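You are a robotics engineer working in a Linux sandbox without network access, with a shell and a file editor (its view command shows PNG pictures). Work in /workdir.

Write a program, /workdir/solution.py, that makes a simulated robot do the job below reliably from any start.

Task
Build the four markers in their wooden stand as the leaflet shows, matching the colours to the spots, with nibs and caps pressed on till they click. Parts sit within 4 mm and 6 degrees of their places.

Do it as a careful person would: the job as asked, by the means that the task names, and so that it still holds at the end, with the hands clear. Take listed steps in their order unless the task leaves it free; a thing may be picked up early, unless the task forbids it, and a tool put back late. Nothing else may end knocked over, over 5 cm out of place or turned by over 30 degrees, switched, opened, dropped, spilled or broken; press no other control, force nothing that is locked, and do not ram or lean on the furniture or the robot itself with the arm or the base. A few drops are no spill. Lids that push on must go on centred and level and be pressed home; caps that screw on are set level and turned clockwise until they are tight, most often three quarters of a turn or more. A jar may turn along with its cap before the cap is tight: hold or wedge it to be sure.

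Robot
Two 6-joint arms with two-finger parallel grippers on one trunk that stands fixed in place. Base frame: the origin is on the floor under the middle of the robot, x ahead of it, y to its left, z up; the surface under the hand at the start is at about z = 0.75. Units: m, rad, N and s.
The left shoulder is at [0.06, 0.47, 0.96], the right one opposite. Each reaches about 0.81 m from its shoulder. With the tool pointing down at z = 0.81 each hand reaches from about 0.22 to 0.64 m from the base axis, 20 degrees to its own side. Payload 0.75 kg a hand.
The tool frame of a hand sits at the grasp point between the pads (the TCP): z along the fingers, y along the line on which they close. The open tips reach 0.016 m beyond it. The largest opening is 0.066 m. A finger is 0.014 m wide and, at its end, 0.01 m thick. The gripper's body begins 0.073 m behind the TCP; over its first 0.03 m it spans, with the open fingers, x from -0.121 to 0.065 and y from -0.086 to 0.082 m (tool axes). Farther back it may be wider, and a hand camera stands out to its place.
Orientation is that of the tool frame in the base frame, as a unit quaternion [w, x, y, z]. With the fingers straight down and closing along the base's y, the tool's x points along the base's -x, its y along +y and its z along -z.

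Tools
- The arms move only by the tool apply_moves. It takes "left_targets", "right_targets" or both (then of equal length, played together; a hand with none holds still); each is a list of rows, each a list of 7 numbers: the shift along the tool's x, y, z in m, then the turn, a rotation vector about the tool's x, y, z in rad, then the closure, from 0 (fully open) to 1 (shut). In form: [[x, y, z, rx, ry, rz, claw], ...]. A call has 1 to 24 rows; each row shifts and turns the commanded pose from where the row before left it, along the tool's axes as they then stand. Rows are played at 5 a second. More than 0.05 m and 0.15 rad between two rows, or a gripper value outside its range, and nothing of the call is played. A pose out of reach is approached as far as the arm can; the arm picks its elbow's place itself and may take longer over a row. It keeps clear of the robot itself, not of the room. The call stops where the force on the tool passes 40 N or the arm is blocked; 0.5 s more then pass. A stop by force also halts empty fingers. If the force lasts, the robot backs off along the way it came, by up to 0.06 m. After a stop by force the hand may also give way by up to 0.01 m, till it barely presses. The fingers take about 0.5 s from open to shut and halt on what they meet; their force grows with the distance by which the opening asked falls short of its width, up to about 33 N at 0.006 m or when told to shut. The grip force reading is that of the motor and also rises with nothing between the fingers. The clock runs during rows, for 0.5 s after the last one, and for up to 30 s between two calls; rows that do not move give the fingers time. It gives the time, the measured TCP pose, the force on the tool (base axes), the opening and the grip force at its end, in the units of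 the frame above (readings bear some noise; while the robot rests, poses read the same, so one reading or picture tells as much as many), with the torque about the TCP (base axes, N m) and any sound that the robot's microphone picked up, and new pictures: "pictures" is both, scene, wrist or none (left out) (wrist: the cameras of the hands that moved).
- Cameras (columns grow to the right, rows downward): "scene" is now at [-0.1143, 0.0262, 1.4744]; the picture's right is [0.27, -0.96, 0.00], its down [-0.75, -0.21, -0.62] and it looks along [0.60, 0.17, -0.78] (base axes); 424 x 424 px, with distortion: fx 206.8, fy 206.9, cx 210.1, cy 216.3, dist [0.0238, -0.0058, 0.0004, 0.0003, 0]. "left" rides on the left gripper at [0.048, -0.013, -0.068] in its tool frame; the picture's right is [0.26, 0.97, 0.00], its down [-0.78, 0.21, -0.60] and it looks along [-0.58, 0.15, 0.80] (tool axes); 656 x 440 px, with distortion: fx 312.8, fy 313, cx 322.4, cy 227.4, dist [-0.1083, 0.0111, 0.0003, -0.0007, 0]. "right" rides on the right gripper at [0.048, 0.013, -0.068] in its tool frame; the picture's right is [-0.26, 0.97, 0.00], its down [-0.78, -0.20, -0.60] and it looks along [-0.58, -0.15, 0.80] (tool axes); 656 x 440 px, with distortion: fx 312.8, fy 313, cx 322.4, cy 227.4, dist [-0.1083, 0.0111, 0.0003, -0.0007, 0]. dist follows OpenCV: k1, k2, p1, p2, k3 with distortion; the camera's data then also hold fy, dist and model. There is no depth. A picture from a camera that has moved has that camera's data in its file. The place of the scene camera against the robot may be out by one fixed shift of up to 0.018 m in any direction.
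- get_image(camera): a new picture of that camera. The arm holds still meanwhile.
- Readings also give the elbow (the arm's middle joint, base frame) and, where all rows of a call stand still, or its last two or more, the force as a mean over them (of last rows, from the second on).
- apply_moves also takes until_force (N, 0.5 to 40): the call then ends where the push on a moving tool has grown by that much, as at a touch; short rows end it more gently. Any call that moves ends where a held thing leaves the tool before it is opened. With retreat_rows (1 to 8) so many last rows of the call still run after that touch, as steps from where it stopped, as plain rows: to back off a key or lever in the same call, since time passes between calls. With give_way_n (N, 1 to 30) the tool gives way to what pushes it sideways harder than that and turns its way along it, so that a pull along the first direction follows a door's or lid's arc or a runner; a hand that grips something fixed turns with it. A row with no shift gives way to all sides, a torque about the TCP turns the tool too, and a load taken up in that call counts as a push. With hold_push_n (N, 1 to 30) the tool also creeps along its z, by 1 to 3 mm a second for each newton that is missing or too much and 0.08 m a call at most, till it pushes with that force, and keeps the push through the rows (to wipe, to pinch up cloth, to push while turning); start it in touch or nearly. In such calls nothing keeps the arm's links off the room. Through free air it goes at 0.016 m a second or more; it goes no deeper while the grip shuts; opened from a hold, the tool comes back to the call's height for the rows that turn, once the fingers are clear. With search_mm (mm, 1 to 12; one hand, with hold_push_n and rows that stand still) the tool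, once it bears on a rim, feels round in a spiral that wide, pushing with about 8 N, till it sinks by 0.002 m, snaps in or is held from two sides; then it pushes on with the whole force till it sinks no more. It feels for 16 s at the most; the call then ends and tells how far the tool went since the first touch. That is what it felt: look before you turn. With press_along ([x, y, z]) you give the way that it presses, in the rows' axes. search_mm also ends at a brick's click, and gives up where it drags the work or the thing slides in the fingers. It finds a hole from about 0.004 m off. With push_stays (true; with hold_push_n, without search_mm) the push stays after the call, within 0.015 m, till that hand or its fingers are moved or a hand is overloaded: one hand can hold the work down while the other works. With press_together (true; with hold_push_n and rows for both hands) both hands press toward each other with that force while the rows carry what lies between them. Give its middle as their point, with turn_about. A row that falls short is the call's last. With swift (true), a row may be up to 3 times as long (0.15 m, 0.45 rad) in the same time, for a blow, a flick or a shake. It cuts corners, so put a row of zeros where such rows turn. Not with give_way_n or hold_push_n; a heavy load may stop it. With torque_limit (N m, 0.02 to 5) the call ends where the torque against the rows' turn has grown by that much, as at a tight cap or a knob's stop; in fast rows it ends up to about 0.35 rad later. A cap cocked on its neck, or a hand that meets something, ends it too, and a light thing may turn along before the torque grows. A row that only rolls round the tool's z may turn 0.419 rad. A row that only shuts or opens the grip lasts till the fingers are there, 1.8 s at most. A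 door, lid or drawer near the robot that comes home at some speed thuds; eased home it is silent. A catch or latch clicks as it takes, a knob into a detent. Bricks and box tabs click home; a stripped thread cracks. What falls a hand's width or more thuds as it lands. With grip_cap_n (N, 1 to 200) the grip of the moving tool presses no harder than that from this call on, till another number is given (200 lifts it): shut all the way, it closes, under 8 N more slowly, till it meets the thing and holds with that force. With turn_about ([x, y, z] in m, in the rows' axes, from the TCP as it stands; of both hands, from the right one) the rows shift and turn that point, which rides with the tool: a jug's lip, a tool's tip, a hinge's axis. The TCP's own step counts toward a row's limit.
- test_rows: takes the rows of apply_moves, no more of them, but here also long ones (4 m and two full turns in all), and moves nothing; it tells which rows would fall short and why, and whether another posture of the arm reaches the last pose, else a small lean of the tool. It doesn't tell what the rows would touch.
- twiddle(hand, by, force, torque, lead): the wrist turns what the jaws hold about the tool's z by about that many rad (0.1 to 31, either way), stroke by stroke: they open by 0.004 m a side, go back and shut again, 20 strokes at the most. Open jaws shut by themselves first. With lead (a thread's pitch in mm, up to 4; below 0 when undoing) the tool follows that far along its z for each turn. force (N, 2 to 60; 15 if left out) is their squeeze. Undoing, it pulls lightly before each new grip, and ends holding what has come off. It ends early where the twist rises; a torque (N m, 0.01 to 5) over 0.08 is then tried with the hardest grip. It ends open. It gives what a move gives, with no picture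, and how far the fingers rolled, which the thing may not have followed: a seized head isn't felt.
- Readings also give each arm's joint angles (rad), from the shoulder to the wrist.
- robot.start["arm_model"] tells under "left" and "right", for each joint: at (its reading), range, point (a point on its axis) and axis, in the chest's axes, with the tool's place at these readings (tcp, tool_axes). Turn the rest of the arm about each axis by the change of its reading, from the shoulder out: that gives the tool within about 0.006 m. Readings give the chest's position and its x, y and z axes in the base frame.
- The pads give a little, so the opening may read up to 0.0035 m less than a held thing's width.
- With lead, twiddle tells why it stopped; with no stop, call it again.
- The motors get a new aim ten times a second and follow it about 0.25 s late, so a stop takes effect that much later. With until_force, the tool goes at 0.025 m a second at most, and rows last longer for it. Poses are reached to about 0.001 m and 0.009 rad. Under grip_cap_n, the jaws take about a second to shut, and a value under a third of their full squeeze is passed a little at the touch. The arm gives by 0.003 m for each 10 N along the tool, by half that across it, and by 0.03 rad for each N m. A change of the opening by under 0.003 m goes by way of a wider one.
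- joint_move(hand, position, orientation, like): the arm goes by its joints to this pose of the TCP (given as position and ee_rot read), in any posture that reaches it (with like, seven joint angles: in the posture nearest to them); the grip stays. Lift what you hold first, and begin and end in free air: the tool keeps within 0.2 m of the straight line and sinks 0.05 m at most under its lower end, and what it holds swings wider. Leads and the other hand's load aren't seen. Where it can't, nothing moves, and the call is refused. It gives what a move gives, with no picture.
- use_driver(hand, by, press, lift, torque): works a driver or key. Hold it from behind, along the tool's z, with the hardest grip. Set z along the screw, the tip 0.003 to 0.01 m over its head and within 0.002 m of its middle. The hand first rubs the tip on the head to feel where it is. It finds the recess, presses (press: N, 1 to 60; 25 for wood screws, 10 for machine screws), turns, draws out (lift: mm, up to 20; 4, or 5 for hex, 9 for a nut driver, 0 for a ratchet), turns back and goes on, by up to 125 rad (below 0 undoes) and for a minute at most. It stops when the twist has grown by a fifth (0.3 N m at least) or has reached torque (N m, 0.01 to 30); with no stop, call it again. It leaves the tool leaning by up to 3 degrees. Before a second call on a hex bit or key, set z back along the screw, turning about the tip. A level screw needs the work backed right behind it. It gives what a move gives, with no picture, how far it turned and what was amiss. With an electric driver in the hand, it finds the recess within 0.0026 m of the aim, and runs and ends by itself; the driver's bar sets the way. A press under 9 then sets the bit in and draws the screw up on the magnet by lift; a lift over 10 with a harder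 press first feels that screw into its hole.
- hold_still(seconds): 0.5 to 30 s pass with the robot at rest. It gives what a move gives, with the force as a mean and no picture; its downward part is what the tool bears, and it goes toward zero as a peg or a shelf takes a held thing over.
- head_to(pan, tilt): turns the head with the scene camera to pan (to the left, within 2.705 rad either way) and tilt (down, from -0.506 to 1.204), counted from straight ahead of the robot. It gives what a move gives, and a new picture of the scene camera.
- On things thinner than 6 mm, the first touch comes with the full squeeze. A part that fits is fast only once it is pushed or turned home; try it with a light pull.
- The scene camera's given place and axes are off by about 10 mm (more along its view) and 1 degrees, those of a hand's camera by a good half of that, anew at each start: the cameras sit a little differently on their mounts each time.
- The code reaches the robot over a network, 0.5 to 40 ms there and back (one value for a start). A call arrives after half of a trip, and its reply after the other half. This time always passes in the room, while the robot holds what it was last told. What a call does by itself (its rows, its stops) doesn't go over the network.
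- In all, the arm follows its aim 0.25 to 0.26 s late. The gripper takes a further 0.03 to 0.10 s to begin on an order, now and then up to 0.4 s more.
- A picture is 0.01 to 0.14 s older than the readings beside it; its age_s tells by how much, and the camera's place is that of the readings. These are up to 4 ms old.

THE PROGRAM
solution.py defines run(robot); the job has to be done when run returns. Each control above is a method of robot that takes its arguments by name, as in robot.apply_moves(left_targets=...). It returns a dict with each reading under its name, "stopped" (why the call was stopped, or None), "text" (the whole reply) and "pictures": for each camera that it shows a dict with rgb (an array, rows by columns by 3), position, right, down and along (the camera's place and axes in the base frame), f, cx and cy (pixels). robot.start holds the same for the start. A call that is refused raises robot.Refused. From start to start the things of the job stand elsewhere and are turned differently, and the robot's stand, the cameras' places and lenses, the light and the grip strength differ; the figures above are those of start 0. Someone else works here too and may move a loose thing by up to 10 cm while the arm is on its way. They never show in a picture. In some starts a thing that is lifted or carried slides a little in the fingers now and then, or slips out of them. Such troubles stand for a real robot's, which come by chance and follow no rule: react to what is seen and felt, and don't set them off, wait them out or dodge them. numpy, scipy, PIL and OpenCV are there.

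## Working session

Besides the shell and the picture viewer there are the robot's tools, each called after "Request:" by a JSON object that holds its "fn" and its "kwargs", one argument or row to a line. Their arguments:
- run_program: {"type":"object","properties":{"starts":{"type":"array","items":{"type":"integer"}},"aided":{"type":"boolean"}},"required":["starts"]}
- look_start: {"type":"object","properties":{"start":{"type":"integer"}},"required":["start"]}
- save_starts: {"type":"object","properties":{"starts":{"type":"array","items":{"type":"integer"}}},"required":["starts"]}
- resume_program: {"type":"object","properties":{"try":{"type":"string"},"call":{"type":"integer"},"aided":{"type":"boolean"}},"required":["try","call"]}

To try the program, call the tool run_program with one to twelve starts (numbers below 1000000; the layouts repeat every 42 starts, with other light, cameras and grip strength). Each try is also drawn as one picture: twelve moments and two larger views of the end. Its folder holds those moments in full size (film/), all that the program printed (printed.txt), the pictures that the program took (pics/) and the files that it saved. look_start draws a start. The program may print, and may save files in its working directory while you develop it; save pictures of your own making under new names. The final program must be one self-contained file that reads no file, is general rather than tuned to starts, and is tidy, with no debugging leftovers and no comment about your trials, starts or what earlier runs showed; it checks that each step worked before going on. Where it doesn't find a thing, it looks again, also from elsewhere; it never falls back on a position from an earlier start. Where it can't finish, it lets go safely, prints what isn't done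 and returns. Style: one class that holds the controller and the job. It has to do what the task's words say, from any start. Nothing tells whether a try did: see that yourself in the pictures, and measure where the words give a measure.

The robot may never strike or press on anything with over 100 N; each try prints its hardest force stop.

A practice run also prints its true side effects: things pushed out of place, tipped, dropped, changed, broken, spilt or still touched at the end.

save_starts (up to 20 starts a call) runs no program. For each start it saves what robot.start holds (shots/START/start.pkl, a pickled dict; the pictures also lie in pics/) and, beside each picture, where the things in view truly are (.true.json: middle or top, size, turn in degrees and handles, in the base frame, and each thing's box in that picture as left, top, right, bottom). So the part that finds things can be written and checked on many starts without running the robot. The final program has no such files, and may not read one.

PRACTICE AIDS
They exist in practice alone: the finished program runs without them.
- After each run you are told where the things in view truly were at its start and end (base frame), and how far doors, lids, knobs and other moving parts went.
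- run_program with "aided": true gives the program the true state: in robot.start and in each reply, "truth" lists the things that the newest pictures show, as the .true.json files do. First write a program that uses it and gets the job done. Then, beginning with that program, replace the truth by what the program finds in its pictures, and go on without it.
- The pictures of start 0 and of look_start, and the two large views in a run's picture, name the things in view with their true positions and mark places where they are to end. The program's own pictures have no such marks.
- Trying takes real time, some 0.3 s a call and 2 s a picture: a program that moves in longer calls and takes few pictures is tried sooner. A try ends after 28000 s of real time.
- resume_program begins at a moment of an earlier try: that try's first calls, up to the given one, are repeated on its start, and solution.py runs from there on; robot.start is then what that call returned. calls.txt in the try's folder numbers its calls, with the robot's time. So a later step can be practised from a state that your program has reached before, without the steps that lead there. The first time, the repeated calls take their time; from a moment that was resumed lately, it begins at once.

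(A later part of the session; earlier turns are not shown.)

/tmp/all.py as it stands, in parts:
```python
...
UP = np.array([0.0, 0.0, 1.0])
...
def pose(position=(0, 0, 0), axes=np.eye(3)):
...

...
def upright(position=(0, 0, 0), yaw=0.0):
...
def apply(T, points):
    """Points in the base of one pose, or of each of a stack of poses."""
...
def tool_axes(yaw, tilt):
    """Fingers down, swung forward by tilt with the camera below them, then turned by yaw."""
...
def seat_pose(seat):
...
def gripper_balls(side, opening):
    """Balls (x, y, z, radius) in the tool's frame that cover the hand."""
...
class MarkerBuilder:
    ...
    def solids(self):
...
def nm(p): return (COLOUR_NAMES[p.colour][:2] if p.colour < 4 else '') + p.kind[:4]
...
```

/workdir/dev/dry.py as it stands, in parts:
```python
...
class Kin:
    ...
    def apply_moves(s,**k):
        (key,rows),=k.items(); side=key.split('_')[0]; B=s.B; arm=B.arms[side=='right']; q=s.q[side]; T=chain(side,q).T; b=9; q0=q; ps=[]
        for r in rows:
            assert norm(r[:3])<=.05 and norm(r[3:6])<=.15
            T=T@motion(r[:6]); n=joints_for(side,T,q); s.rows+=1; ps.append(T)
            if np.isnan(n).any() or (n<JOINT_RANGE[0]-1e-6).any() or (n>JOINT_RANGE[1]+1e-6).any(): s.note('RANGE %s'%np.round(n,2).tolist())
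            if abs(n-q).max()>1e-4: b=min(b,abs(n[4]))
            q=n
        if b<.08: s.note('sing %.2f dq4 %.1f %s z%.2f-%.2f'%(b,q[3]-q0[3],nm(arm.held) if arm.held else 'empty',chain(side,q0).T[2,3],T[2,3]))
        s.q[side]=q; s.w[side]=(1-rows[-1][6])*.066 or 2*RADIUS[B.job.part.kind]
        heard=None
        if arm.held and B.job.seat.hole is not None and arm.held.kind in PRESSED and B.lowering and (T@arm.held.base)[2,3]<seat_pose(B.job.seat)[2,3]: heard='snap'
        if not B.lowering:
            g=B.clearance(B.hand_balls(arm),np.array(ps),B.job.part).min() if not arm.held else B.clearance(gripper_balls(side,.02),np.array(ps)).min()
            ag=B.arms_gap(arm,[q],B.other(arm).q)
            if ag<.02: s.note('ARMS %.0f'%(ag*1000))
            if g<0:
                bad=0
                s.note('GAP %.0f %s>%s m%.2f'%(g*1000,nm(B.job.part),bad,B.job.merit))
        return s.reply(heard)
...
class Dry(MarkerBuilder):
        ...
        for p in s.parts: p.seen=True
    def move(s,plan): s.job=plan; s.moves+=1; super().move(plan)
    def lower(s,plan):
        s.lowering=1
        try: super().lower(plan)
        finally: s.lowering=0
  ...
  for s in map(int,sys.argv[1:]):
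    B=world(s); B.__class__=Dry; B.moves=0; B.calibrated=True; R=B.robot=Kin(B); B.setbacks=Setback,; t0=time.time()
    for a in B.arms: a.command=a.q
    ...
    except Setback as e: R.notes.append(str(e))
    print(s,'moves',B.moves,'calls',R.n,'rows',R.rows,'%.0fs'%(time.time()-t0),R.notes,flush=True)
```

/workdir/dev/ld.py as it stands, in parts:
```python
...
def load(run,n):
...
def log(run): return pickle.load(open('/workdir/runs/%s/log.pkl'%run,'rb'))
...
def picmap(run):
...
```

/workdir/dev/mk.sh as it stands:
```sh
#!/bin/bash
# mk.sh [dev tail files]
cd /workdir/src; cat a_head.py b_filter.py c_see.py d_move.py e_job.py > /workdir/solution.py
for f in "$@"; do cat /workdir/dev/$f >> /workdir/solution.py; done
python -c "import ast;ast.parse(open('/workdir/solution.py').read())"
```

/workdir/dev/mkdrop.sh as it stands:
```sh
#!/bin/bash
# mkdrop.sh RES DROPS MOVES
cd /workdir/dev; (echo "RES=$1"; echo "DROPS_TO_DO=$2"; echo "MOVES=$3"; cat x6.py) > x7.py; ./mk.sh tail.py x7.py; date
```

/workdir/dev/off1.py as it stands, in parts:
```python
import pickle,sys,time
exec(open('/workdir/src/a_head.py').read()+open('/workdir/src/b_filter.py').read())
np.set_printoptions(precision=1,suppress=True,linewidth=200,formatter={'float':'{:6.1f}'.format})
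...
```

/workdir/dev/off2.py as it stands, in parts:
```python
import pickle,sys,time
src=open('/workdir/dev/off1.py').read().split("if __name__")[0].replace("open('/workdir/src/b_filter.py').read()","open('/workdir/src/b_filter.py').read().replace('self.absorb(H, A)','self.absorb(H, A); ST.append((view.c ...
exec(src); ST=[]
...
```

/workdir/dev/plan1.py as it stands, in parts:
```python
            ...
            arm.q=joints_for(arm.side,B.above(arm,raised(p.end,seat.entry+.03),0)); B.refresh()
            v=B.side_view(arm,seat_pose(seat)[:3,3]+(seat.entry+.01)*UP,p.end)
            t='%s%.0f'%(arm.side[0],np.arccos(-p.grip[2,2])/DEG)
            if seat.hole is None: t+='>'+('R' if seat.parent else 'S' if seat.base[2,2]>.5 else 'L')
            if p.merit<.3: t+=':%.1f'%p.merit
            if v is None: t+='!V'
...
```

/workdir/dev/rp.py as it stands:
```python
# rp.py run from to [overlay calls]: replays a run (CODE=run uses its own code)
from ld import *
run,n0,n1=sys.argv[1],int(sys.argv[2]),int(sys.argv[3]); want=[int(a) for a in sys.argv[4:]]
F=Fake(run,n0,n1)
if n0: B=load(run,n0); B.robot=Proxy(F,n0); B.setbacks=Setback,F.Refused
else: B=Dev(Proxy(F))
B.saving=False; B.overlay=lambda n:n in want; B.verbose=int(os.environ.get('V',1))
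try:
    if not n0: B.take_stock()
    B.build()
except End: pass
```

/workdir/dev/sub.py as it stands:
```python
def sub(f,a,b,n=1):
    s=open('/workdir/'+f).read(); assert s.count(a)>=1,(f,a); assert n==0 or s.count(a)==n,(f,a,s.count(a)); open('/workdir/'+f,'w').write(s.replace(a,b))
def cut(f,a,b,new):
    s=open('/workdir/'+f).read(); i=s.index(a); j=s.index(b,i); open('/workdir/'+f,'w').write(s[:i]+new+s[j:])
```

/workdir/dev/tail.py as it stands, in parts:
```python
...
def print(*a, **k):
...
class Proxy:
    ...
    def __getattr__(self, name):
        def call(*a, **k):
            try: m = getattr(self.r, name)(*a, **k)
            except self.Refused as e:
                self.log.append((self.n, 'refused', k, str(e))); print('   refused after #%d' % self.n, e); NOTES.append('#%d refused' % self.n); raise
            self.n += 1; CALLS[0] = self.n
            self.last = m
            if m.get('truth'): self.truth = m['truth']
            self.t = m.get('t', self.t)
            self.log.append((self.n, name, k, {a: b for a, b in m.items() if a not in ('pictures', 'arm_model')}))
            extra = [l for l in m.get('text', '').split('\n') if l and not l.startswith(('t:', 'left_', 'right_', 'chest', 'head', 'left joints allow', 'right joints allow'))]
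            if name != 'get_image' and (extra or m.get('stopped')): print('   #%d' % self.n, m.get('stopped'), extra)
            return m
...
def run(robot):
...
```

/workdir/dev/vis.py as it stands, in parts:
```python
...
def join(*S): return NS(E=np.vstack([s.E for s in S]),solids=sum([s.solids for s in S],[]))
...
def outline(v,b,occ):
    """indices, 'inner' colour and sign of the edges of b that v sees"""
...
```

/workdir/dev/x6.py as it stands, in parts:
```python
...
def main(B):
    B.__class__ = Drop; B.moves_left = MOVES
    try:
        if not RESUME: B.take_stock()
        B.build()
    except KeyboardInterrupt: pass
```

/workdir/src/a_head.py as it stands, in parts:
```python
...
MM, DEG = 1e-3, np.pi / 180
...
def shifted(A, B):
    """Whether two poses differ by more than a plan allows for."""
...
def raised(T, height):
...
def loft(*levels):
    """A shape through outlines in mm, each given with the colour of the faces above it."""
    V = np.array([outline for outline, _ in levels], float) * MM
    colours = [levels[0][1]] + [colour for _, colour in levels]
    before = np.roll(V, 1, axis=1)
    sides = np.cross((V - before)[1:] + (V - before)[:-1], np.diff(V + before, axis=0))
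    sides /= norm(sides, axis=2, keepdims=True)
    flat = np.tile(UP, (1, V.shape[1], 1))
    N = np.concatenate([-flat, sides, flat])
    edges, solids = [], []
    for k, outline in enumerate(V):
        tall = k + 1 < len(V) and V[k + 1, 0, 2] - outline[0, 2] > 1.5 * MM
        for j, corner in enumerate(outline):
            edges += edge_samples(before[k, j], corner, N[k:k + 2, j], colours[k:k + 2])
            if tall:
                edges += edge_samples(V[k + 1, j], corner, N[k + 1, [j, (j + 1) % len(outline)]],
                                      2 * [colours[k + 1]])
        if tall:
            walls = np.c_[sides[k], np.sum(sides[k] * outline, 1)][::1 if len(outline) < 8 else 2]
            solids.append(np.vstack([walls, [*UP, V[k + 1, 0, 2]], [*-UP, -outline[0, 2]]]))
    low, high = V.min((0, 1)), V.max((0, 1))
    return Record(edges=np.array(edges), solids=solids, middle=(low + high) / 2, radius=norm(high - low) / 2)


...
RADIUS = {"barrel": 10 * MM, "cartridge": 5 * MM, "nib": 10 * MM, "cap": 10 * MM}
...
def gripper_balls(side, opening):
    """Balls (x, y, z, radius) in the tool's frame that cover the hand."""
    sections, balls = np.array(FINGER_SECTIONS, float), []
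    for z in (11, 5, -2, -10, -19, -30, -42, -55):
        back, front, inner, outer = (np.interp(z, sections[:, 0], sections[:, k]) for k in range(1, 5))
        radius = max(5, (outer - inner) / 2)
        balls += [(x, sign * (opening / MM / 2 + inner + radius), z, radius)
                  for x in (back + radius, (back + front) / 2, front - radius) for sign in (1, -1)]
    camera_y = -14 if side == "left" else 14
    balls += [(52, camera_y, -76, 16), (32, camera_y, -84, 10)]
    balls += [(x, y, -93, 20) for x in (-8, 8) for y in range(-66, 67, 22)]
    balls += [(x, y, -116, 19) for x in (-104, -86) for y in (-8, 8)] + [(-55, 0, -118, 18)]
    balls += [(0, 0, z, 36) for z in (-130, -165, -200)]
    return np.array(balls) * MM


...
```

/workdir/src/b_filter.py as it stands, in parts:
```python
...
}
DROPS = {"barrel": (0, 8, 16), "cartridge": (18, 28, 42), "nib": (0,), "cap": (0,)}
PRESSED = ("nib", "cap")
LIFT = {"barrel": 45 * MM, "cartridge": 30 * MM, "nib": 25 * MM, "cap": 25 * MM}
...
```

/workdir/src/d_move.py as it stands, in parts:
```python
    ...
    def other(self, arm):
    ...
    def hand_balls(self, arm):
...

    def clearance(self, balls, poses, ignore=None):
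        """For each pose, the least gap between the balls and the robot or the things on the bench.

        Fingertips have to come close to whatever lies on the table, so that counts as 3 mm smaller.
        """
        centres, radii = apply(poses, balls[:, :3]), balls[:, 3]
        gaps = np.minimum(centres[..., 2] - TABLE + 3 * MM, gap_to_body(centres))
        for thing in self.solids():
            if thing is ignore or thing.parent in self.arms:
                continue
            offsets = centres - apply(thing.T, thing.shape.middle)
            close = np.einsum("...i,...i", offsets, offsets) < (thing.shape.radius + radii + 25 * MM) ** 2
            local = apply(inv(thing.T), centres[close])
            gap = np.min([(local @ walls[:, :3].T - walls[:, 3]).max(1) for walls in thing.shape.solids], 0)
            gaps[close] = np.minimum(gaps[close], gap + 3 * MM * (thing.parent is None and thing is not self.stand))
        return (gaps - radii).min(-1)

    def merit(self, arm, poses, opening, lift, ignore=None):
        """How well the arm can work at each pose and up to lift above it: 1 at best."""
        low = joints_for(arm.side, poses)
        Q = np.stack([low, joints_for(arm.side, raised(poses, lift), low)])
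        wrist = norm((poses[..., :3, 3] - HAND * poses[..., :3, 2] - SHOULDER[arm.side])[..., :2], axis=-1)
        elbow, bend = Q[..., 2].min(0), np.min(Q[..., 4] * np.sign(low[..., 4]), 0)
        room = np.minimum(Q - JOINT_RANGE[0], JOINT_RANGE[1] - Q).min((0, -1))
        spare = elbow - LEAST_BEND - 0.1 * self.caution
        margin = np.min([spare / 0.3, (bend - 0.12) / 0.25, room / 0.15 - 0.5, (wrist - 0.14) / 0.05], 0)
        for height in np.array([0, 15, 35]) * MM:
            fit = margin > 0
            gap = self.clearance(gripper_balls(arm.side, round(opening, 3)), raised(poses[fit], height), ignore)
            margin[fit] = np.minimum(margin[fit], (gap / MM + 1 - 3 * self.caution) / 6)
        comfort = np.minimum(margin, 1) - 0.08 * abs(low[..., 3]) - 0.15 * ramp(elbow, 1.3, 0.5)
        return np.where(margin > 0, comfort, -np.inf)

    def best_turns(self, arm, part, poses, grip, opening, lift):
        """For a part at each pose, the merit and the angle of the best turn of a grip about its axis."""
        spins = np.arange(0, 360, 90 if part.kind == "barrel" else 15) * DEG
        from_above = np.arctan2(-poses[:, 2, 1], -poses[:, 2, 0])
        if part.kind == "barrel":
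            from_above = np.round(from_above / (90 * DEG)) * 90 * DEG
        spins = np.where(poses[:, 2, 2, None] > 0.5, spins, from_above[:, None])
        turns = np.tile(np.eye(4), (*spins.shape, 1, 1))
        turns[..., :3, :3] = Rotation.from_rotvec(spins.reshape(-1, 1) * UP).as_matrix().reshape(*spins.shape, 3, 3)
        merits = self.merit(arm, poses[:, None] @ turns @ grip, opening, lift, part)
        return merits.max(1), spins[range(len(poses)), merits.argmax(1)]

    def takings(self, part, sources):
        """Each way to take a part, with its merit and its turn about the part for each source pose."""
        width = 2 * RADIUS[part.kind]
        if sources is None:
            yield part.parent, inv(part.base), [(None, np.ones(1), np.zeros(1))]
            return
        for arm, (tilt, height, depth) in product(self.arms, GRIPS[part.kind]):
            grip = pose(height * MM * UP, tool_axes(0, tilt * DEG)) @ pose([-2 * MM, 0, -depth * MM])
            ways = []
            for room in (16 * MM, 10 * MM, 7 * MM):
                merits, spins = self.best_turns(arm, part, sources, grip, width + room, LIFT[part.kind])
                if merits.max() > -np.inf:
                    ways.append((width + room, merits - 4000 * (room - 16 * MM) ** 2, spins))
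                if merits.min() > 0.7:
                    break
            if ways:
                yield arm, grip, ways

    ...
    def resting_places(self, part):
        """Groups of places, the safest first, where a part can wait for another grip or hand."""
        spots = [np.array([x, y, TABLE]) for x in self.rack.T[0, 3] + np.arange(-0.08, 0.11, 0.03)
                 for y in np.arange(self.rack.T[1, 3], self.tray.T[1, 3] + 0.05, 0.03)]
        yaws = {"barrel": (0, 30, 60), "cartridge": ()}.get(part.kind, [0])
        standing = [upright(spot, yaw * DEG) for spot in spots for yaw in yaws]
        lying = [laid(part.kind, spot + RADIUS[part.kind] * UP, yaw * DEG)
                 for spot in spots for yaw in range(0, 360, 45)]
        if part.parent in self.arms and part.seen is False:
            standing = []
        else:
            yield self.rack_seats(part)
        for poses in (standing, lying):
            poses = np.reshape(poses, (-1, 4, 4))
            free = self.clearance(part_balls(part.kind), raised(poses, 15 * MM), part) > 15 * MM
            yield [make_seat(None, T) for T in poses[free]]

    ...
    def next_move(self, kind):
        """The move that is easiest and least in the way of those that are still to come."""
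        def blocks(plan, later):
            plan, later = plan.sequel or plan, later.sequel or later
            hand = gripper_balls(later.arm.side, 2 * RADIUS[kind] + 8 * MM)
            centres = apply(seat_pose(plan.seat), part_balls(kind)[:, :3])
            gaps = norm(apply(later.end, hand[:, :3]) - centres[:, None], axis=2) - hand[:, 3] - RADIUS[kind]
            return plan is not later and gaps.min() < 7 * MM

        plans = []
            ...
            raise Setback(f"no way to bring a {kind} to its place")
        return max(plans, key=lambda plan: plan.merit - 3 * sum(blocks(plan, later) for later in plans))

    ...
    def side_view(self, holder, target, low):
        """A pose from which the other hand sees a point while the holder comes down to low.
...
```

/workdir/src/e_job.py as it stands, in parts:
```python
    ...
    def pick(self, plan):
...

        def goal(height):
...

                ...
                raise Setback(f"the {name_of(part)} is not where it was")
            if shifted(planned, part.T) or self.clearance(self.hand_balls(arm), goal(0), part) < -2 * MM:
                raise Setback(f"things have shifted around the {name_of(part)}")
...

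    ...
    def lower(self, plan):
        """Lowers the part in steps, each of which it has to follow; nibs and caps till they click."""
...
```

```bash
cd /workdir/dev; sed -i "s/'left joints allow', 'right joints allow'))/'left joints allow', 'right joints allow', 'stops so far'))/" tail.py; grep -v "steer\|stops so far" ../runs/032_start300/dev.txt | sed -n '/LOWER #1[67]/,$p' | cut -c1-150 | head -32; python rp.py 032_start300 92 107 96 104 106 >/dev/null 2>&1; python rp.py 032_start300 100 107 104 106 >/dev/null 2>&1; python - <<'E'
import sys; sys.path.insert(0,'/workdir/dev')
from ld import *
PM=picmap('032_start300'); ks=[k for k in sorted(PM) if k>185][:2]; print(ks)
import subprocess
subprocess.run(['python','/workdir/mont.py','/tmp/m.jpg','2','1','0']+[PM[n] for n in [104,106]+ks])
E
```

```text
  LOWER #174 est miss [0.1 0.3]
 #182 look r jump[0.1 0.3 0.2] RY SY n8 miss [] pubarr e[-0.4 -1.1 -0.1] z8 t0 sh0.71 stan e[-0.2 -1.0 -0.2] z0 t0
Setback: no way to bring a barrel to its place
REGROUP #182
SEARCH #186 orbarr
 #192 look l jump[0.4 0.2 -0.1] R? SY n2 miss [] orbarr e[0.7 -0.3 0.5] z-19 t90 shNone stan e[-0.3 -1.1 -0.2] z0 t0
 #196 look l jump[-0.2 -0.2 -0.0] R? SY n1 miss [] orbarr e[0.7 -0.3 0.5] z-19 t90 shNone stan e[-0.2 -1.1 -0.2] z0 t0
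 #200 look l jump[0.3 0.3 -0.1] R? SY n1 miss [] orbarr e[0.8 -0.4 0.5] z-19 t90 shNone stan e[-0.2 -1.2 -0.2] z0 t0
 #204 look l jump[-0.0 0.0 -0.0] R? SY n0 miss [] orbarr e[0.8 -0.4 0.5] z-19 t90 shNone stan e[-0.2 -1.2 -0.2] z0 t0
 #208 look l jump[-0.1 0.3 -0.3] R? S? n1 miss [] orbarr e[1.3 -0.4 1.2] z-19 t90 sh0.38 stan e[-0.2 -1.2 -0.2] z0 t0
 #211 look l jump[0.2 0.0 0.2] R? S? n1 miss [] orbarr e[1.1 -0.3 0.7] z-19 t90 sh0.56 stan e[-0.2 -1.2 -0.2] z0 t0
FOUND #211 orbarr e[1.1 -0.3 0.7] z-19 t90 None None
SEARCH #211 blbarr
 #214 look l jump[0.6 -0.1 0.5] R? SY n3 miss [] blbarr e[0.4 -0.9 0.5] z-19 t90 shNone stan e[-0.2 -1.3 -0.2] z0 t0
 #218 look l jump[-0.0 0.3 -0.2] R? SY n2 miss [] blbarr e[1.1 -0.8 0.4] z-19 t90 sh0.71 stan e[-0.2 -1.3 -0.2] z0 t0
FOUND #218 blbarr e[1.1 -0.8 0.4] z-19 t90 None None
Setback: no way to bring a barrel to its place
REGROUP #218
SEARCH #221 orbarr
 #225 look l jump[0.4 -0.4 0.4] R? SY n2 miss [] orbarr e[0.9 -0.5 1.3] z-19 t90 shNone stan e[-0.2 -1.3 -0.2] z0 t0
 #229 look l jump[-0.1 0.3 0.1] R? SY n1 miss [] orbarr e[0.8 -0.6 1.3] z-19 t90 shNone stan e[-0.3 -1.3 -0.2] z0 t0
 #233 look l jump[0.1 0.1 -0.0] R? SY n1 miss [] orbarr e[0.8 -0.6 1.3] z-19 t90 shNone stan e[-0.3 -1.4 -0.2] z0 t0
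 #237 look l jump[0.0 -0.0 0.0] R? SY n0 miss [] orbarr e[0.8 -0.6 1.3] z-19 t90 shNone stan e[-0.3 -1.4 -0.2] z0 t0
 #241 look l jump[-0.0 0.2 -0.2] R? S? n2 miss [] orbarr e[0.7 -0.3 0.8] z-19 t90 sh0.55 stan e[-0.2 -1.4 -0.2] z0 t0
FOUND #241 orbarr e[0.7 -0.3 0.8] z-19 t90 None None
SEARCH #241 blbarr
 #244 look l jump[0.2 0.0 0.5] R? SY n3 miss [] blbarr e[1.0 -0.8 0.3] z-19 t90 shNone stan e[-0.3 -1.4 -0.2] z0 t0
 #248 look l jump[0.0 0.0 0.0] R? SY n1 miss [] blbarr e[1.0 -0.9 0.3] z-19 t90 shNone stan e[-0.3 -1.4 -0.2] z0 t0
 #252 look l jump[-0.1 -0.2 0.2] R? S? n2 miss [] blbarr e[0.9 -0.8 0.3] z-19 t90 shNone stan e[-0.3 -1.4 -0.2] z0 t0
 #256 look l jump[-0.3 0.3 -0.7] R? SY n1 miss [] blbarr e[0.9 -0.8 0.3] z-19 t90 shNone stan e[-0.3 -1.4 -0.2] z0 t0
 #260 look l jump[-0.5 0.1 -0.5] R? S? n1 miss [] blbarr e[0.5 -0.9 1.1] z-19 t90 sh0.75 stan e[-0.3 -1.4 -0.2] z0 t0
FOUND #260 blbarr e[0.5 -0.9 1.1] z-19 t90 None None
[192, 196]
```

View /tmp/m.jpg

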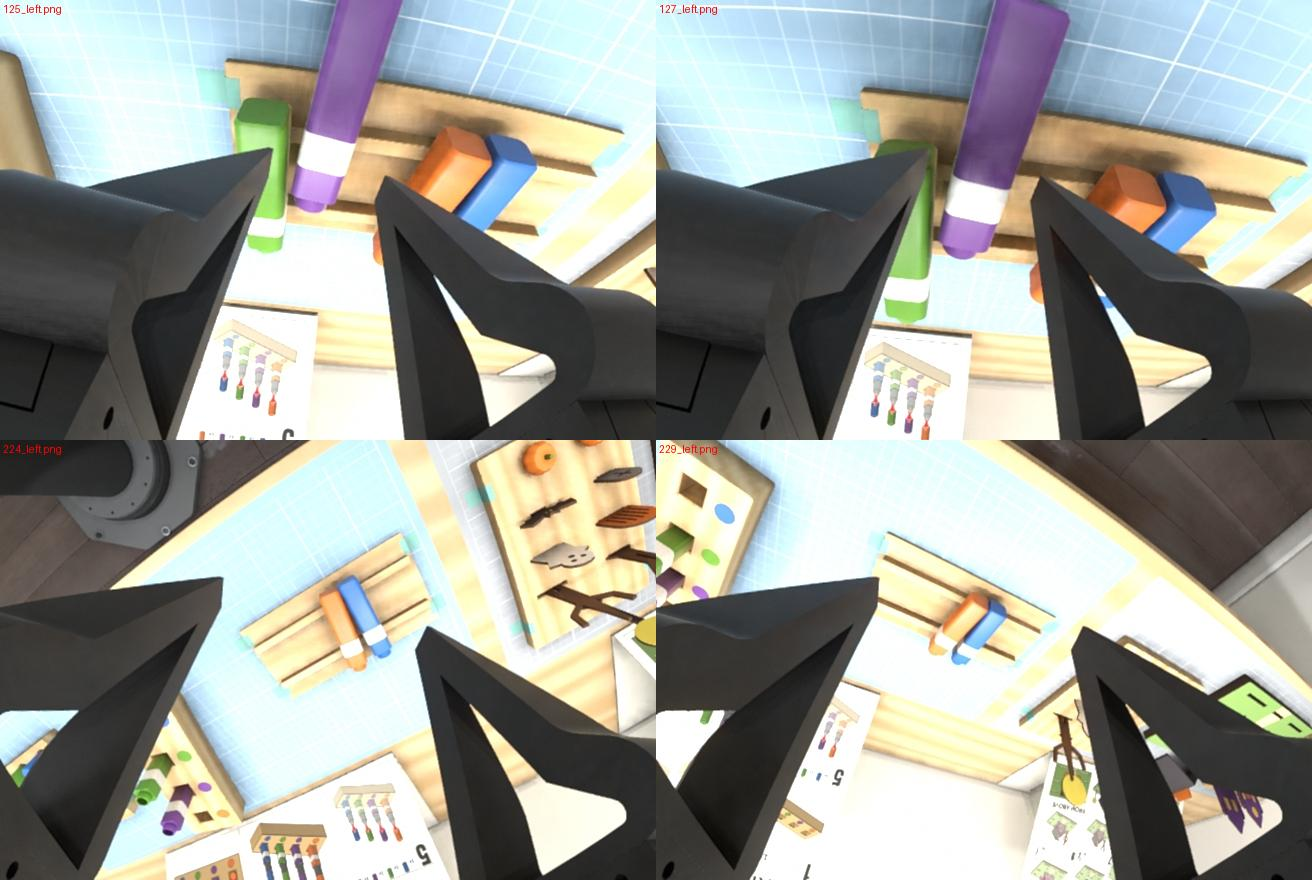

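```bash
cd /workdir/dev; python q3.py 032_start300 104 108 | cut -c1-220; cat > /tmp/t.py <<'E'
import sys; sys.path.insert(0,'/workdir/dev')
from ld import *
run='032_start300'
B=load(run,107); arm=B.arms[0]; plan=B.job
print('tool',arm.T[:3,3]*1000,arm.T[:3,2]*100,'goal',(plan.part.T@plan.grip)[:3,3]*1000,'opening',plan.opening)
for n,_,kw,m in log(run):
    if n in(106,116): print([(t['name'][:3],np.round(np.array(t['centre'])*1000).tolist(),t['yaw'],t['tilt']) for t in m['truth'] if 'barrel' in t['name']])
print([(nm(p),apply(p.T,p.shape.middle)*1000) for p in B.parts[:4]],'tray',B.tray.T[:3,3]*1000,B.tray.shape.edges[:,:3].max(0)*1000)
b=gripper_balls('left',plan.opening)
for T in(arm.T,plan.part.T@plan.grip):
  print(apply(T,b[:6,:3])*1000)
  for t in B.solids():
    if t.parent in B.arms: continue
    c=apply(inv(t.T)@T,b[:,:3]); g=np.min([(c@w[:,:3].T-w[:,3]).max(1) for w in t.shape.solids],0)-b[:,3]
    if g.min()<.01: print(nm(t),'%.1f'%(g.min()*1000),b[g.argmin()]*1000)
E
python /tmp/t.py
```

```text
105 apply l t 142.5 [468.9 303.6 797.4] cmd [-0.0 1.5 -28.1] F [-0.4, -1.0, 13.9] w 35.8 [0.42, 0.44, 1.94, -0.15, 0.51, 0.41] 4  
107 apply l t 144.3 [471.5 303.9 799.8] cmd [0.6 0.7 -14.0] F [-2.2, 1.8, 6.0] w 37.5 [0.42, 0.44, 1.94, -0.18, 0.49, 0.43] 5  stopped in row 5 (left hand): the force on the tool passed its limit at 49 N (the readings ar
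108 apply l t 147.7 [471.5 301.2 866.3] cmd [7.6 -3.7 81.0] F [-3.0, 0.5, -8.3] w 36.4 [0.42, 0.29, 1.9, -0.13, 0.66, 0.37] 14  
tool [470.9 301.9 797.8] [29.0 -2.4 -95.7] goal [467.9 301.4 780.5] opening 0.036000000000000004
[('ora', [512.0, 351.0, 775.0], -98.0, 90), ('pur', [466.0, 302.0, 771.0], 0.0, 75), ('gre', [512.0, 275.0, 783.0], -90.0, 76), ('blu', [512.0, 376.0, 775.0], -91.0, 90)]
[('ora', [512.0, 351.0, 775.0], -98.0, 90), ('pur', [466.0, 302.0, 771.0], 0.0, 75), ('gre', [516.0, 274.0, 775.0], -89.0, 90), ('blu', [512.0, 376.0, 775.0], -91.0, 90)]
[('orbarr', array([512.5, 350.2, 775.5])), ('pubarr', array([466.2, 301.7, 771.7])), ('grbarr', array([512.2, 274.3, 775.3])), ('blbarr', array([512.3, 374.8, 775.4]))] tray [512.6 353.0 750.0] [55.0 110.1 15.0]
[[475.7 325.0 787.2]
 [469.3 278.7 786.4]
 [474.8 325.2 786.9]
 [468.4 278.9 786.1]
 [473.8 325.3 786.6]
 [467.4 279.0 785.8]]
pubarr 8.6 [3.6 -23.4 11.0 5.0]
grbarr -4.2 [2.6 -23.4 11.0 5.0]
[[472.3 324.5 769.8]
 [466.3 278.2 769.2]
 [471.3 324.7 769.6]
 [465.3 278.3 768.9]
 [470.4 324.8 769.3]
 [464.3 278.4 768.6]]
pubarr 8.5 [1.6 23.4 11.0 5.0]
grbarr -3.3 [-3.0 -24.6 -2.0 5.0]
tray -1.0 [3.6 -23.4 11.0 5.0]
```

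```bash
cd /workdir/dev; python - <<'E'
from sub import *
sub('src/a_head.py','for z in (11, 5, -2, -10, -19, -30, -42, -55):','for z in (13, 8, 3, -3, -10, -19, -30, -42, -55):')
sub('src/a_head.py','radius = max(5, (outer - inner) / 2)','radius = max(3, (outer - inner) / 2)')
sub('src/d_move.py','def clearance(self, balls, poses, ignore=None):','def clearance(self, balls, poses, ignore=()):')
sub('src/d_move.py','Fingertips have to come close to whatever lies on the table, so that counts as 3 mm smaller.','Fingertips have to come close to the table, the rack and the tray, so these count as 3 mm lower.')
sub('src/d_move.py','if thing is ignore or thing.parent in self.arms:','if thing in ignore or thing.parent in self.arms:')
sub('src/d_move.py','gap + 3 * MM * (thing.parent is None and thing is not self.stand))','gap + 3 * MM * (thing in (self.rack, self.tray)))')
sub('src/d_move.py','def merit(self, arm, poses, opening, lift, ignore=None):','''def touchable(self, part, opening):
        """What the fingers may touch: the part and, if they are barely open, lying parts to wedge aside."""
        wedging = opening < 2 * RADIUS[part.kind] + 5 * MM
        return [other for other in self.parts if other is part or (wedging and abs(other.T[2, 2]) < 0.5)]

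    def merit(self, arm, poses, opening, lift, ignore=()):''')
sub('src/d_move.py','@ turns @ grip, opening, lift, part)','@ turns @ grip, opening, lift, self.touchable(part, opening))')
sub('src/d_move.py','''            for room in (16 * MM, 10 * MM, 7 * MM):
                merits, spins = self.best_turns(arm, part, sources, grip, width + room, LIFT[part.kind])
                if merits.max() > -np.inf:
                    ways.append((width + room, merits - 4000 * (room - 16 * MM) ** 2, spins))''','''            for room, cost in FINGER_ROOM[:-1] if self.caution else FINGER_ROOM:
                merits, spins = self.best_turns(arm, part, sources, grip, width + room, LIFT[part.kind])
                if merits.max() > -np.inf:
                    ways.append((width + room, merits - cost, spins))''')
sub('src/d_move.py','raised(poses, 15 * MM), part) > 15 * MM','raised(poses, 15 * MM), [part]) > 15 * MM')
sub('src/b_filter.py','''DROPS = {''','''# How much wider than a part the fingers may open, and what that costs a plan.
FINGER_ROOM = ((16 * MM, 0), (10 * MM, 0.15), (7 * MM, 0.33), (4 * MM, 3))
DROPS = {''')
sub('src/e_job.py','''            if shifted(planned, part.T) or self.clearance(self.hand_balls(arm), goal(0), part) < -2 * MM:''','''            gap = self.clearance(self.hand_balls(arm), goal(0), self.touchable(part, plan.opening))
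            if shifted(planned, part.T) or gap < -2 * MM:''')
sub('dev/dry.py','np.array(ps),B.job.part)','np.array(ps),[B.job.part])')
sub('dev/plan1.py','''            v=B.side_view(''','''            arm.held=p.part; v=B.side_view(''')
sub('dev/plan1.py','''            t='%s%.0f'%(arm.side[0]''','''            arm.held=None; t='%s%.0f'%(arm.side[0]''')
sub('dev/plan1.py','''            if p.merit<.3: t+=''','''            if p.opening<2*RADIUS[kind]+.012: t+='o%.0f'%(p.opening*1000-2000*RADIUS[kind])
            if p.merit<.3: t+=''')
E
grep -n "clearance(" ../src/*.py | cut -c1-170; cat > /tmp/t.py <<'E'
import sys; sys.path.insert(0,'/workdir/dev')
from ld import *
B=load('032_start300',182); t=time.time(); p=B.next_move('barrel'); print(nm(p.part),p.merit,p.opening,p.seat.hole,np.arccos(-p.grip[2,2])/DEG,time.time()-t)
E
python /tmp/t.py; export OMP_NUM_THREADS=1 OPENBLAS_NUM_THREADS=1; (nohup python plan1.py $(seq 0 41) > /tmp/plan_all.txt 2>&1 &)
```

```text
../src/d_move.py:112:            if self.clearance(self.hand_balls(arm), poses).min() > 22 * MM and self.arms_gap(arm, way, other.q) > berth:
../src/d_move.py:162:    def clearance(self, balls, poses, ignore=()):
../src/d_move.py:195:            gap = self.clearance(gripper_balls(arm.side, round(opening, 3)), raised(poses[fit], height), ignore)
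../src/d_move.py:274:            free = self.clearance(part_balls(part.kind), raised(poses, 15 * MM), [part]) > 15 * MM
../src/d_move.py:351:        merits[self.clearance(self.hand_balls(arm), poses) < 30 * MM] = -np.inf
../src/e_job.py:154:            gap = self.clearance(self.hand_balls(arm), goal(0), self.touchable(part, plan.opening))
blbarr 1.0168652746752351 0.036000000000000004 3 59.99999999999998 14.577276706695557
```

```bash
cd /workdir/dev; sed -i 's/t=time.time(); p=/[setattr(p,"lost",False) for p in B.parts]; t=time.time(); p=/' /tmp/t.py; python /tmp/t.py; ls ../runs/032_start300/s*.pkl; ./mkdrop.sh "('032_start300',218)" "dict(cartridge=[0,.5],nib=[0,.5],cap=[0,.5])" 99;  sed -i 's/    B.__class__ = Drop;/    [setattr(p, "lost", False) for p in B.parts if RESUME]; B.__class__ = Drop;/' x6.py;  ./mkdrop.sh "('032_start300',182)" "dict(cartridge=[0,.5],nib=[0,.5],cap=[0,.5])" 99
```

```text
blbarr -1.5096625522037517 0.024 None 90.00000000000001 24.73198676109314
../runs/032_start300/s045.pkl
../runs/032_start300/s060.pkl
../runs/032_start300/s074.pkl
../runs/032_start300/s088.pkl
../runs/032_start300/s100.pkl
../runs/032_start300/s107.pkl
../runs/032_start300/s110.pkl
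../runs/032_start300/s145.pkl
../runs/032_start300/s182.pkl
../runs/032_start300/s218.pkl
../runs/032_start300/s260.pkl
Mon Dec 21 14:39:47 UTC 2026
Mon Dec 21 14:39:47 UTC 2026
```

Request:
{"fn": "resume_program", "kwargs": {
  "try": "032_start300",
  "call": 182,
  "aided": true
}}

```text
start 300: the program ran to its end; ended at 475 s after 112 calls; force stops 1, the hardest at 45 N; side effects: none; picture: runs/033_start300/film.png
truly, at the start (base frame, m): marker stand middle [0.561, 0.089, 0.768], turned 165.0 degrees; orange marker barrel middle [0.51, 0.328, 0.775], turned -83.0 degrees; orange ink cartridge middle [0.57, -0.105, 0.802], turned -90.0 degrees; purple marker barrel middle [0.512, 0.425, 0.775], turned -90.0 degrees; purple ink cartridge middle [0.57, -0.205, 0.802], turned -90.0 degrees; green marker barrel middle [0.512, 0.275, 0.775], turned -90.0 degrees; green ink cartridge middle [0.57, -0.055, 0.802], turned -90.0 degrees; blue marker barrel middle [0.512, 0.375, 0.775], turned -90.0 degrees; blue ink cartridge middle [0.57, -0.155, 0.802], turned -90.0 degrees; marker nib middle [0.51, -0.055, 0.797], turned -90.0 degrees; orange round cap middle [0.45, -0.205, 0.789], turned -90.0 degrees; marker nib middle [0.51, -0.105, 0.797], turned -90.0 degrees; purple round cap middle [0.45, -0.155, 0.789], turned -90.0 degrees; marker nib middle [0.51, -0.155, 0.797], turned -90.0 degrees; green round cap middle [0.45, -0.105, 0.789], turned -90.0 degrees; marker nib middle [0.51, -0.205, 0.797], turned -90.0 degrees
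truly, at the end (base frame, m): marker stand middle [0.559, 0.09, 0.768], turned 164.0 degrees; orange marker barrel middle [0.513, 0.317, 0.777], turned -81.0 degrees; orange ink cartridge middle [0.57, -0.105, 0.802], turned -90.0 degrees; purple marker barrel middle [0.513, 0.424, 0.775], turned -91.0 degrees; purple ink cartridge middle [0.57, -0.205, 0.802], turned -90.0 degrees; green marker barrel middle [0.531, 0.09, 0.802], turned -106.0 degrees; green ink cartridge middle [0.57, -0.055, 0.802], turned -90.0 degrees; blue marker barrel middle [0.479, 0.105, 0.802], turned -105.0 degrees; blue ink cartridge middle [0.57, -0.155, 0.802], turned -90.0 degrees; marker nib middle [0.51, -0.055, 0.797], turned -90.0 degrees; orange round cap middle [0.45, -0.205, 0.789], turned -90.0 degrees; marker nib middle [0.51, -0.105, 0.797], turned -90.0 degrees; purple round cap middle [0.45, -0.155, 0.789], turned -90.0 degrees; marker nib middle [0.51, -0.155, 0.797], turned -90.0 degrees; green round cap middle [0.45, -0.105, 0.789], turned -90.0 degrees; marker nib middle [0.51, -0.205, 0.797], turned -90.0 degrees
SUMMARY ['#252 no way to bring a barrel to its place', '#268 no way to bring a barrel to its place', '#281 no way to bring a barrel to its place', '#294 no way to bring a barrel to its place', '#294 \n    raise Setback("there were too many setbacks") from None\n<run_path>.there were too many setbacks\n']
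t=475 calls=294 cpu=98
```

```bash
cd /workdir/runs/033_start300; grep -v "steer\|stops so far" dev.txt | cut -c1-150 | head -48; cat /tmp/plan_all.txt | cut -c1-150
```

```text
MOVE #182 blbarr left tilt 90 h 71 drop 0 hole None merit -1.51 t=0
 #189 look l jump[0.0 0.0 0.0] R? S? n0 miss ['orbarr'] blbarr e[0.3 0.3 0.4] z-19 t90 sh0.37 stan e[1.8 -2.0 -0.2] z0 t0
 #191 look l jump[0.0 0.0 0.0] R? S? n0 miss ['orbarr'] blbarr e[0.3 0.3 0.4] z-19 t90 sh0.38 stan e[1.8 -2.0 -0.2] z0 t0
 #195 look l jump[0.0 0.0 0.0] R? S? n0 miss ['orbarr'] blbarr e[0.7 0.7 0.5] z28 t90 sh0.39 stan e[1.8 -2.0 -0.2] z0 t0
 #204 look l jump[0.0 -0.0 -0.0] R? S? n1 miss [] blbarr e[-1.4 0.3 -0.2] z120 t2 sh0.64 stan e[1.8 -2.1 -0.2] z0 t0
 #205 look r jump[2.5 -1.9 0.2] R? SY n3 miss ['pubarr'] blbarr e[2.1 -2.3 1.5] z120 t2 sh0.78 stan e[1.6 -2.3 -0.3] z0 t0
 #207 look l jump[2.5 -1.1 0.8] R? SY n5 miss ['pubarr'] blbarr e[1.4 -1.5 0.6] z10 t0 sh0.68 stan e[1.0 -2.5 -0.2] z0 t0
 #208 look r jump[-0.3 -0.2 -1.1] R? SY n2 miss ['pubarr'] blbarr e[1.7 -1.9 0.5] z10 t0 sh0.83 stan e[0.8 -2.4 -0.2] z0 t0
 #210 look r jump[0.2 0.3 1.5] R? SY n2 miss ['pubarr'] blbarr e[2.1 -1.0 -0.2] z3 t1 sh0.8 stan e[0.8 -2.5 -0.2] z0 t0
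  LOWER #210 est miss [0.0 0.4]
 #216 look r jump[-0.1 -0.1 0.0] R? SY n3 miss ['pubarr'] blbarr e[2.2 -1.3 -0.0] z0 t0 sh0.81 stan e[0.9 -2.6 -0.2] z0 t0
MOVE #216 blbarr left tilt 20 h 72 drop 0 hole 3 merit 1.92 t=332
 #226 look l jump[1.9 -1.3 0.1] R? SY n2 miss [] blbarr e[1.4 -1.6 0.1] z0 t0 sh0.71 stan e[0.7 -2.4 -0.2] z0 t0
 #228 look l jump[-0.0 -0.3 -0.3] R? SY n1 miss [] blbarr e[1.3 -1.6 0.1] z0 t0 sh0.71 stan e[0.7 -2.3 -0.3] z0 t0
 #232 look l jump[0.9 -0.1 -0.1] RY SY n2 miss [] blbarr e[1.6 -1.1 0.2] z46 t0 sh0.7 stan e[0.6 -2.3 -0.3] z0 t0
 #238 look l jump[0.4 -1.0 0.1] RY SY n8 miss [] blbarr e[0.7 -1.3 -0.4] z117 t1 sh0.62 stan e[0.4 -1.9 -0.3] z0 t0
 #239 look r jump[1.5 0.5 -0.6] RY SY n5 miss ['pubarr'] blbarr e[0.9 -0.9 -0.3] z117 t1 sh0.73 stan e[0.3 -1.4 -0.3] z0 t0
 #241 look l jump[0.4 -0.3 -0.4] RY SY n3 miss ['pubarr', 'grbarr'] blbarr e[0.7 -0.7 0.2] z47 t1 sh0.61 stan e[0.2 -1.4 -0.3] z0 t0
 #242 look r jump[0.4 -0.2 -0.3] RY SY n5 miss ['pubarr'] blbarr e[0.6 -0.6 0.7] z46 t1 sh0.67 stan e[0.2 -1.2 -0.3] z0 t0
 #244 look r jump[-0.4 -0.3 -0.6] RY SY n5 miss ['pubarr'] blbarr e[0.1 -1.0 0.7] z40 t1 sh0.64 stan e[0.1 -1.2 -0.3] z0 t0
  LOWER #244 est miss [0.1 -0.4]
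 #252 look r jump[-0.0 0.1 -0.1] RY SY n5 miss ['pubarr'] blbarr e[1.0 -1.1 0.0] z8 t0 sh0.69 stan e[0.4 -1.0 -0.3] z0 t0
Setback: no way to bring a barrel to its place
REGROUP #252
SEARCH #256 orbarr
 #261 look l jump[0.6 0.2 0.2] R? SY n2 miss ['pubarr'] orbarr e[3.2 3.8 -1.7] z-17 t90 shNone stan e[0.3 -1.1 -0.3] z0 t0
 #265 look l jump[-0.2 0.2 -0.5] R? SY n2 miss [] orbarr e[0.8 -0.3 0.8] z-17 t90 sh0.79 stan e[0.2 -1.1 -0.3] z0 t0
 #268 look l jump[0.5 -0.5 0.5] R? SY n1 miss [] orbarr e[0.7 -0.4 0.8] z-17 t90 sh0.78 stan e[0.2 -1.1 -0.3] z0 t0
FOUND #268 orbarr e[0.7 -0.4 0.8] z-17 t90 None None
Setback: no way to bring a barrel to its place
REGROUP #268
SEARCH #271 orbarr
 #274 look l jump[0.6 -0.2 0.2] R? SY n2 miss ['pubarr'] orbarr e[0.6 -0.4 0.7] z-17 t90 shNone stan e[0.2 -1.1 -0.3] z0 t0
 #278 look l jump[-0.2 0.4 -0.7] R? SY n2 miss [] orbarr e[0.5 -0.4 0.6] z-17 t90 sh0.78 stan e[0.1 -1.0 -0.3] z0 t0
 #281 look l jump[-0.0 0.1 -0.2] R? SY n1 miss [] orbarr e[0.4 -0.5 0.5] z-17 t90 sh0.83 stan e[0.1 -1.1 -0.3] z0 t0
FOUND #281 orbarr e[0.4 -0.5 0.5] z-17 t90 None None
Setback: no way to bring a barrel to its place
REGROUP #281
SEARCH #284 orbarr
 #287 look l jump[0.9 -0.2 0.4] R? SY n2 miss ['pubarr'] orbarr e[0.4 -0.5 0.4] z-17 t90 shNone stan e[0.1 -1.0 -0.3] z0 t0
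 #291 look l jump[-0.0 0.0 -0.2] R? SY n2 miss [] orbarr e[0.3 -0.6 0.9] z-17 t90 sh0.76 stan e[0.1 -1.0 -0.2] z0 t0
 #294 look l jump[-0.1 -0.4 -0.1] R? SY n1 miss [] orbarr e[0.4 -0.5 0.5] z-17 t90 sh0.81 stan e[0.1 -1.0 -0.2] z0 t0
FOUND #294 orbarr e[0.4 -0.5 0.5] z-17 t90 None None
Setback: no way to bring a barrel to its place
Traceback (most recent call last):
  File "solution.py", line 1709, in run
    try: main(B)
         ~~~~^^^
10 | l60o10 l60 l60 l60 | r25 r25!V r25 r45!V | r25!V r25 r35 r25!V | l25 r25!V r25 r25!V 67s
11 | l60 l60 l60 l60 | r25!V l25 r25 r35 | l25 r25 l25 r25 | l25 l25!V r35 r25 42s
12 | l60 l60 l60 l60 | r25!V r25!V l35 r55 | l25 r25 r25 r60 | l25 r25 r25 l35 39s
13 | l60 l60 l70o10 l60 | l35 l45 r45 r45 | l25 r35 r35 r45 | l25!V l35 r45 r45 28s
14 | l60 l60 l80o7 l70 | l35 l45v0.6 r45 r25>R l35 | l25 l35o10 r45 r25>R l25 | l25 l35 l35 l45 39s
15 | l60v0.7 l60v0.7 l60v0.6 l60v0.4 | l25 l25 l25 l35 | l25 l25 l25 l25 | l25 l25 l25 l25 29s
```

```bash
cd /workdir/dev; sed -i 's/plan.merit - 3 \* sum(blocks/plan.merit - 6 * sum(blocks/' ../src/d_move.py; cat > /tmp/t.py <<'E'
import sys; sys.path.insert(0,'/workdir/dev')
from ld import *
B=load('031_start253',360); part=B.job.part; seat=B.job.seat
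for arm,grip,ways in B.takings(part,part.T[None]):
    if arm.side=='right': continue
    s,_=B.best_turns(arm,part,seat_pose(seat)[None],grip,.028,seat.entry+.012)
    print('%.0f'%(np.arccos(-grip[2,2])/DEG),[(round(w[0]*1000),round(float(w[1][0]),2)) for w in ways],'set %.2f'%s[0])
E
CODE=031_start253 python /tmp/t.py; python /tmp/t.py; python - <<'E'
import sys; sys.path.insert(0,'/workdir/dev')
from ld import *
B=load('031_start253',360); part=B.job.part
for tilt in (15,25,35,45,55):
  grip=pose(23*MM*UP,tool_axes(0,tilt*DEG))@pose([-2*MM,0,-2*MM]); b=gripper_balls('left',.028)
  c=apply(grip,b[:,:3]); print(tilt,'lowest ball %.1f'%((c[:,2]-b[:,3]).min()*1000),'tip corners',apply(grip,np.array([[-2,0,15],[7.9,0,15]])*MM)[:,2]*1000)
E
```

```text
15 [(36, 0.93)] set -inf
25 [(36, 0.95)] set -inf
35 [(36, 0.95)] set -inf
45 [(36, 0.94)] set 0.04
55 [(36, 0.81)] set 0.21
60 [(36, 0.38), (30, 0.24), (27, 0.06)] set -inf
15 [(36, 0.88)] set 0.21
25 [(36, 0.87)] set 0.15
35 [(36, 0.93)] set 0.14
45 [(36, 0.94)] set 0.13
55 [(36, 0.81)] set 0.16
60 [(36, 0.38), (30, 0.23), (27, 0.05)] set 0.18
15 lowest ball 8.5 tip corners [11.5 8.9]
25 lowest ball 8.7 tip corners [12.9 8.7]
35 lowest ball 9.1 tip corners [14.6 9.0]
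45 lowest ball 9.9 tip corners [16.6 9.6]
55 lowest ball 10.8 tip corners [18.8 10.7]
```

```bash
cd /workdir/dev; python - <<'E'
import sys; sys.path.insert(0,'/workdir/dev')
from ld import *
B=load('031_start253',360); part=B.job.part; seat=B.job.seat
for tilt in (25,45):
  grip=pose(23*MM*UP,tool_axes(0,tilt*DEG))@pose([-2*MM,0,-2*MM]); b=gripper_balls('left',.028)
  m,sp=B.best_turns(B.arms[0],part,seat_pose(seat)[None],grip,.028,seat.entry+.012); T=seat_pose(seat)@upright(yaw=sp[0])@grip; print(tilt,m,sp/DEG)
  for t in B.solids():
    if t.parent in B.arms or t is part: continue
    c=apply(inv(t.T)@T,b[:,:3]); G=np.array([(c@w[:,:3].T-w[:,3]).max(1) for w in t.shape.solids])-b[:,3]; g=G.min(0)
    if g.min()<.01: print(nm(t),'%.1f'%(g.min()*1000),b[g.argmin()]*1000,c[g.argmin()]*1000,G[:,g.argmin()]*1000)
E
```

```text
25 [0.2] [225.0]
orbarr 6.9 [5.3 -17.2 13.0 3.0] [-13.4 11.0 91.7] [36.9 22.7 8.9 6.9]
orcart 3.0 [6.2 17.7 8.0 3.0] [13.4 -11.5 87.8] [82.9 9.7 3.0]
45 [0.1] [180.0]
orbarr 7.3 [6.2 -17.7 8.0 3.0] [-1.3 17.7 95.8] [41.0 26.8 13.0 7.3]
orcart 2.9 [2.8 17.2 13.0 3.0] [-7.2 -17.1 86.7] [81.8 10.7 2.9]
```

```bash
cd /workdir/dev; cat ../runs/0*/dev.txt | grep "^MOVE" | awk '{k=$3; sub(/^(or|pu|gr|bl)/,"",k); print k,$6}' | sort | uniq -c | tr '\n' ';'; echo; python - <<'E'
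from sub import *
sub('src/a_head.py','''        tall = k + 1 < len(V) and V[k + 1, 0, 2] - outline[0, 2] > 1.5 * MM
''','''        height = V[k + 1, 0, 2] - outline[0, 2] if k + 1 < len(V) else 0
''')
sub('src/a_head.py','''            if tall:
                edges +=''','''            if height > 1.5 * MM:
                edges +=''')
sub('src/a_head.py','''        if tall:
            walls =''','''        if height > 2.5 * MM:
            walls =''')
sub('dev/dry.py','''    def lower(s,plan):''','''    def side_view(s,*a):
        v=super().side_view(*a)
        if v is None: s.robot.notes.append('NOVIEW '+nm(s.job.part))
        return v
    def lower(s,plan):''')
sub('dev/dry.py','''s.job=plan; s.moves+=1;''','''s.job=plan; s.moves+=1; s.out.append('%s%.0f%s%s'%(plan.arm.side[0],np.arccos(-plan.grip[2,2])/DEG,'>' if plan.seat.hole is None else '',':%.1f'%plan.merit if plan.merit<.3 else ''));''')
sub('dev/dry.py','B.moves=0;','B.moves=0; B.out=[];')
sub('dev/dry.py',"""'calls',R.n,'rows',R.rows,""","""' '.join(B.out),""")
sub('dev/dry.py',"if b<.08: s.note","if b<.02: s.note")
E
pkill -f plan1.py; export OMP_NUM_THREADS=1 OPENBLAS_NUM_THREADS=1; (nohup python dry.py $(seq 0 41) > /tmp/dry_all.txt 2>&1 &) ; ./mkdrop.sh None "dict(cartridge=[0,.5],nib=[0,.5],cap=[0,.5])" 99
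```

```text
      6 barr 20;      2 barr 35;      1 barr 38;      1 barr 50;      1 barr 56;      3 barr 58;      1 barr 59;     49 barr 60;      9 barr 68;     21 barr 70;      3 barr 80;      7 barr 90;      1 barr 96;     31 cap 25;      5 cap 35;      9 cap 45;      1 cap 55;      3 cap 60;     25 cart 25;      6 cart 35;     11 cart 45;     14 cart 55;      1 cart 56;      4 cart 60;      2 nib 25;      9 nib 35;     29 nib 45;     23 nib 55;
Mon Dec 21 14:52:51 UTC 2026
```

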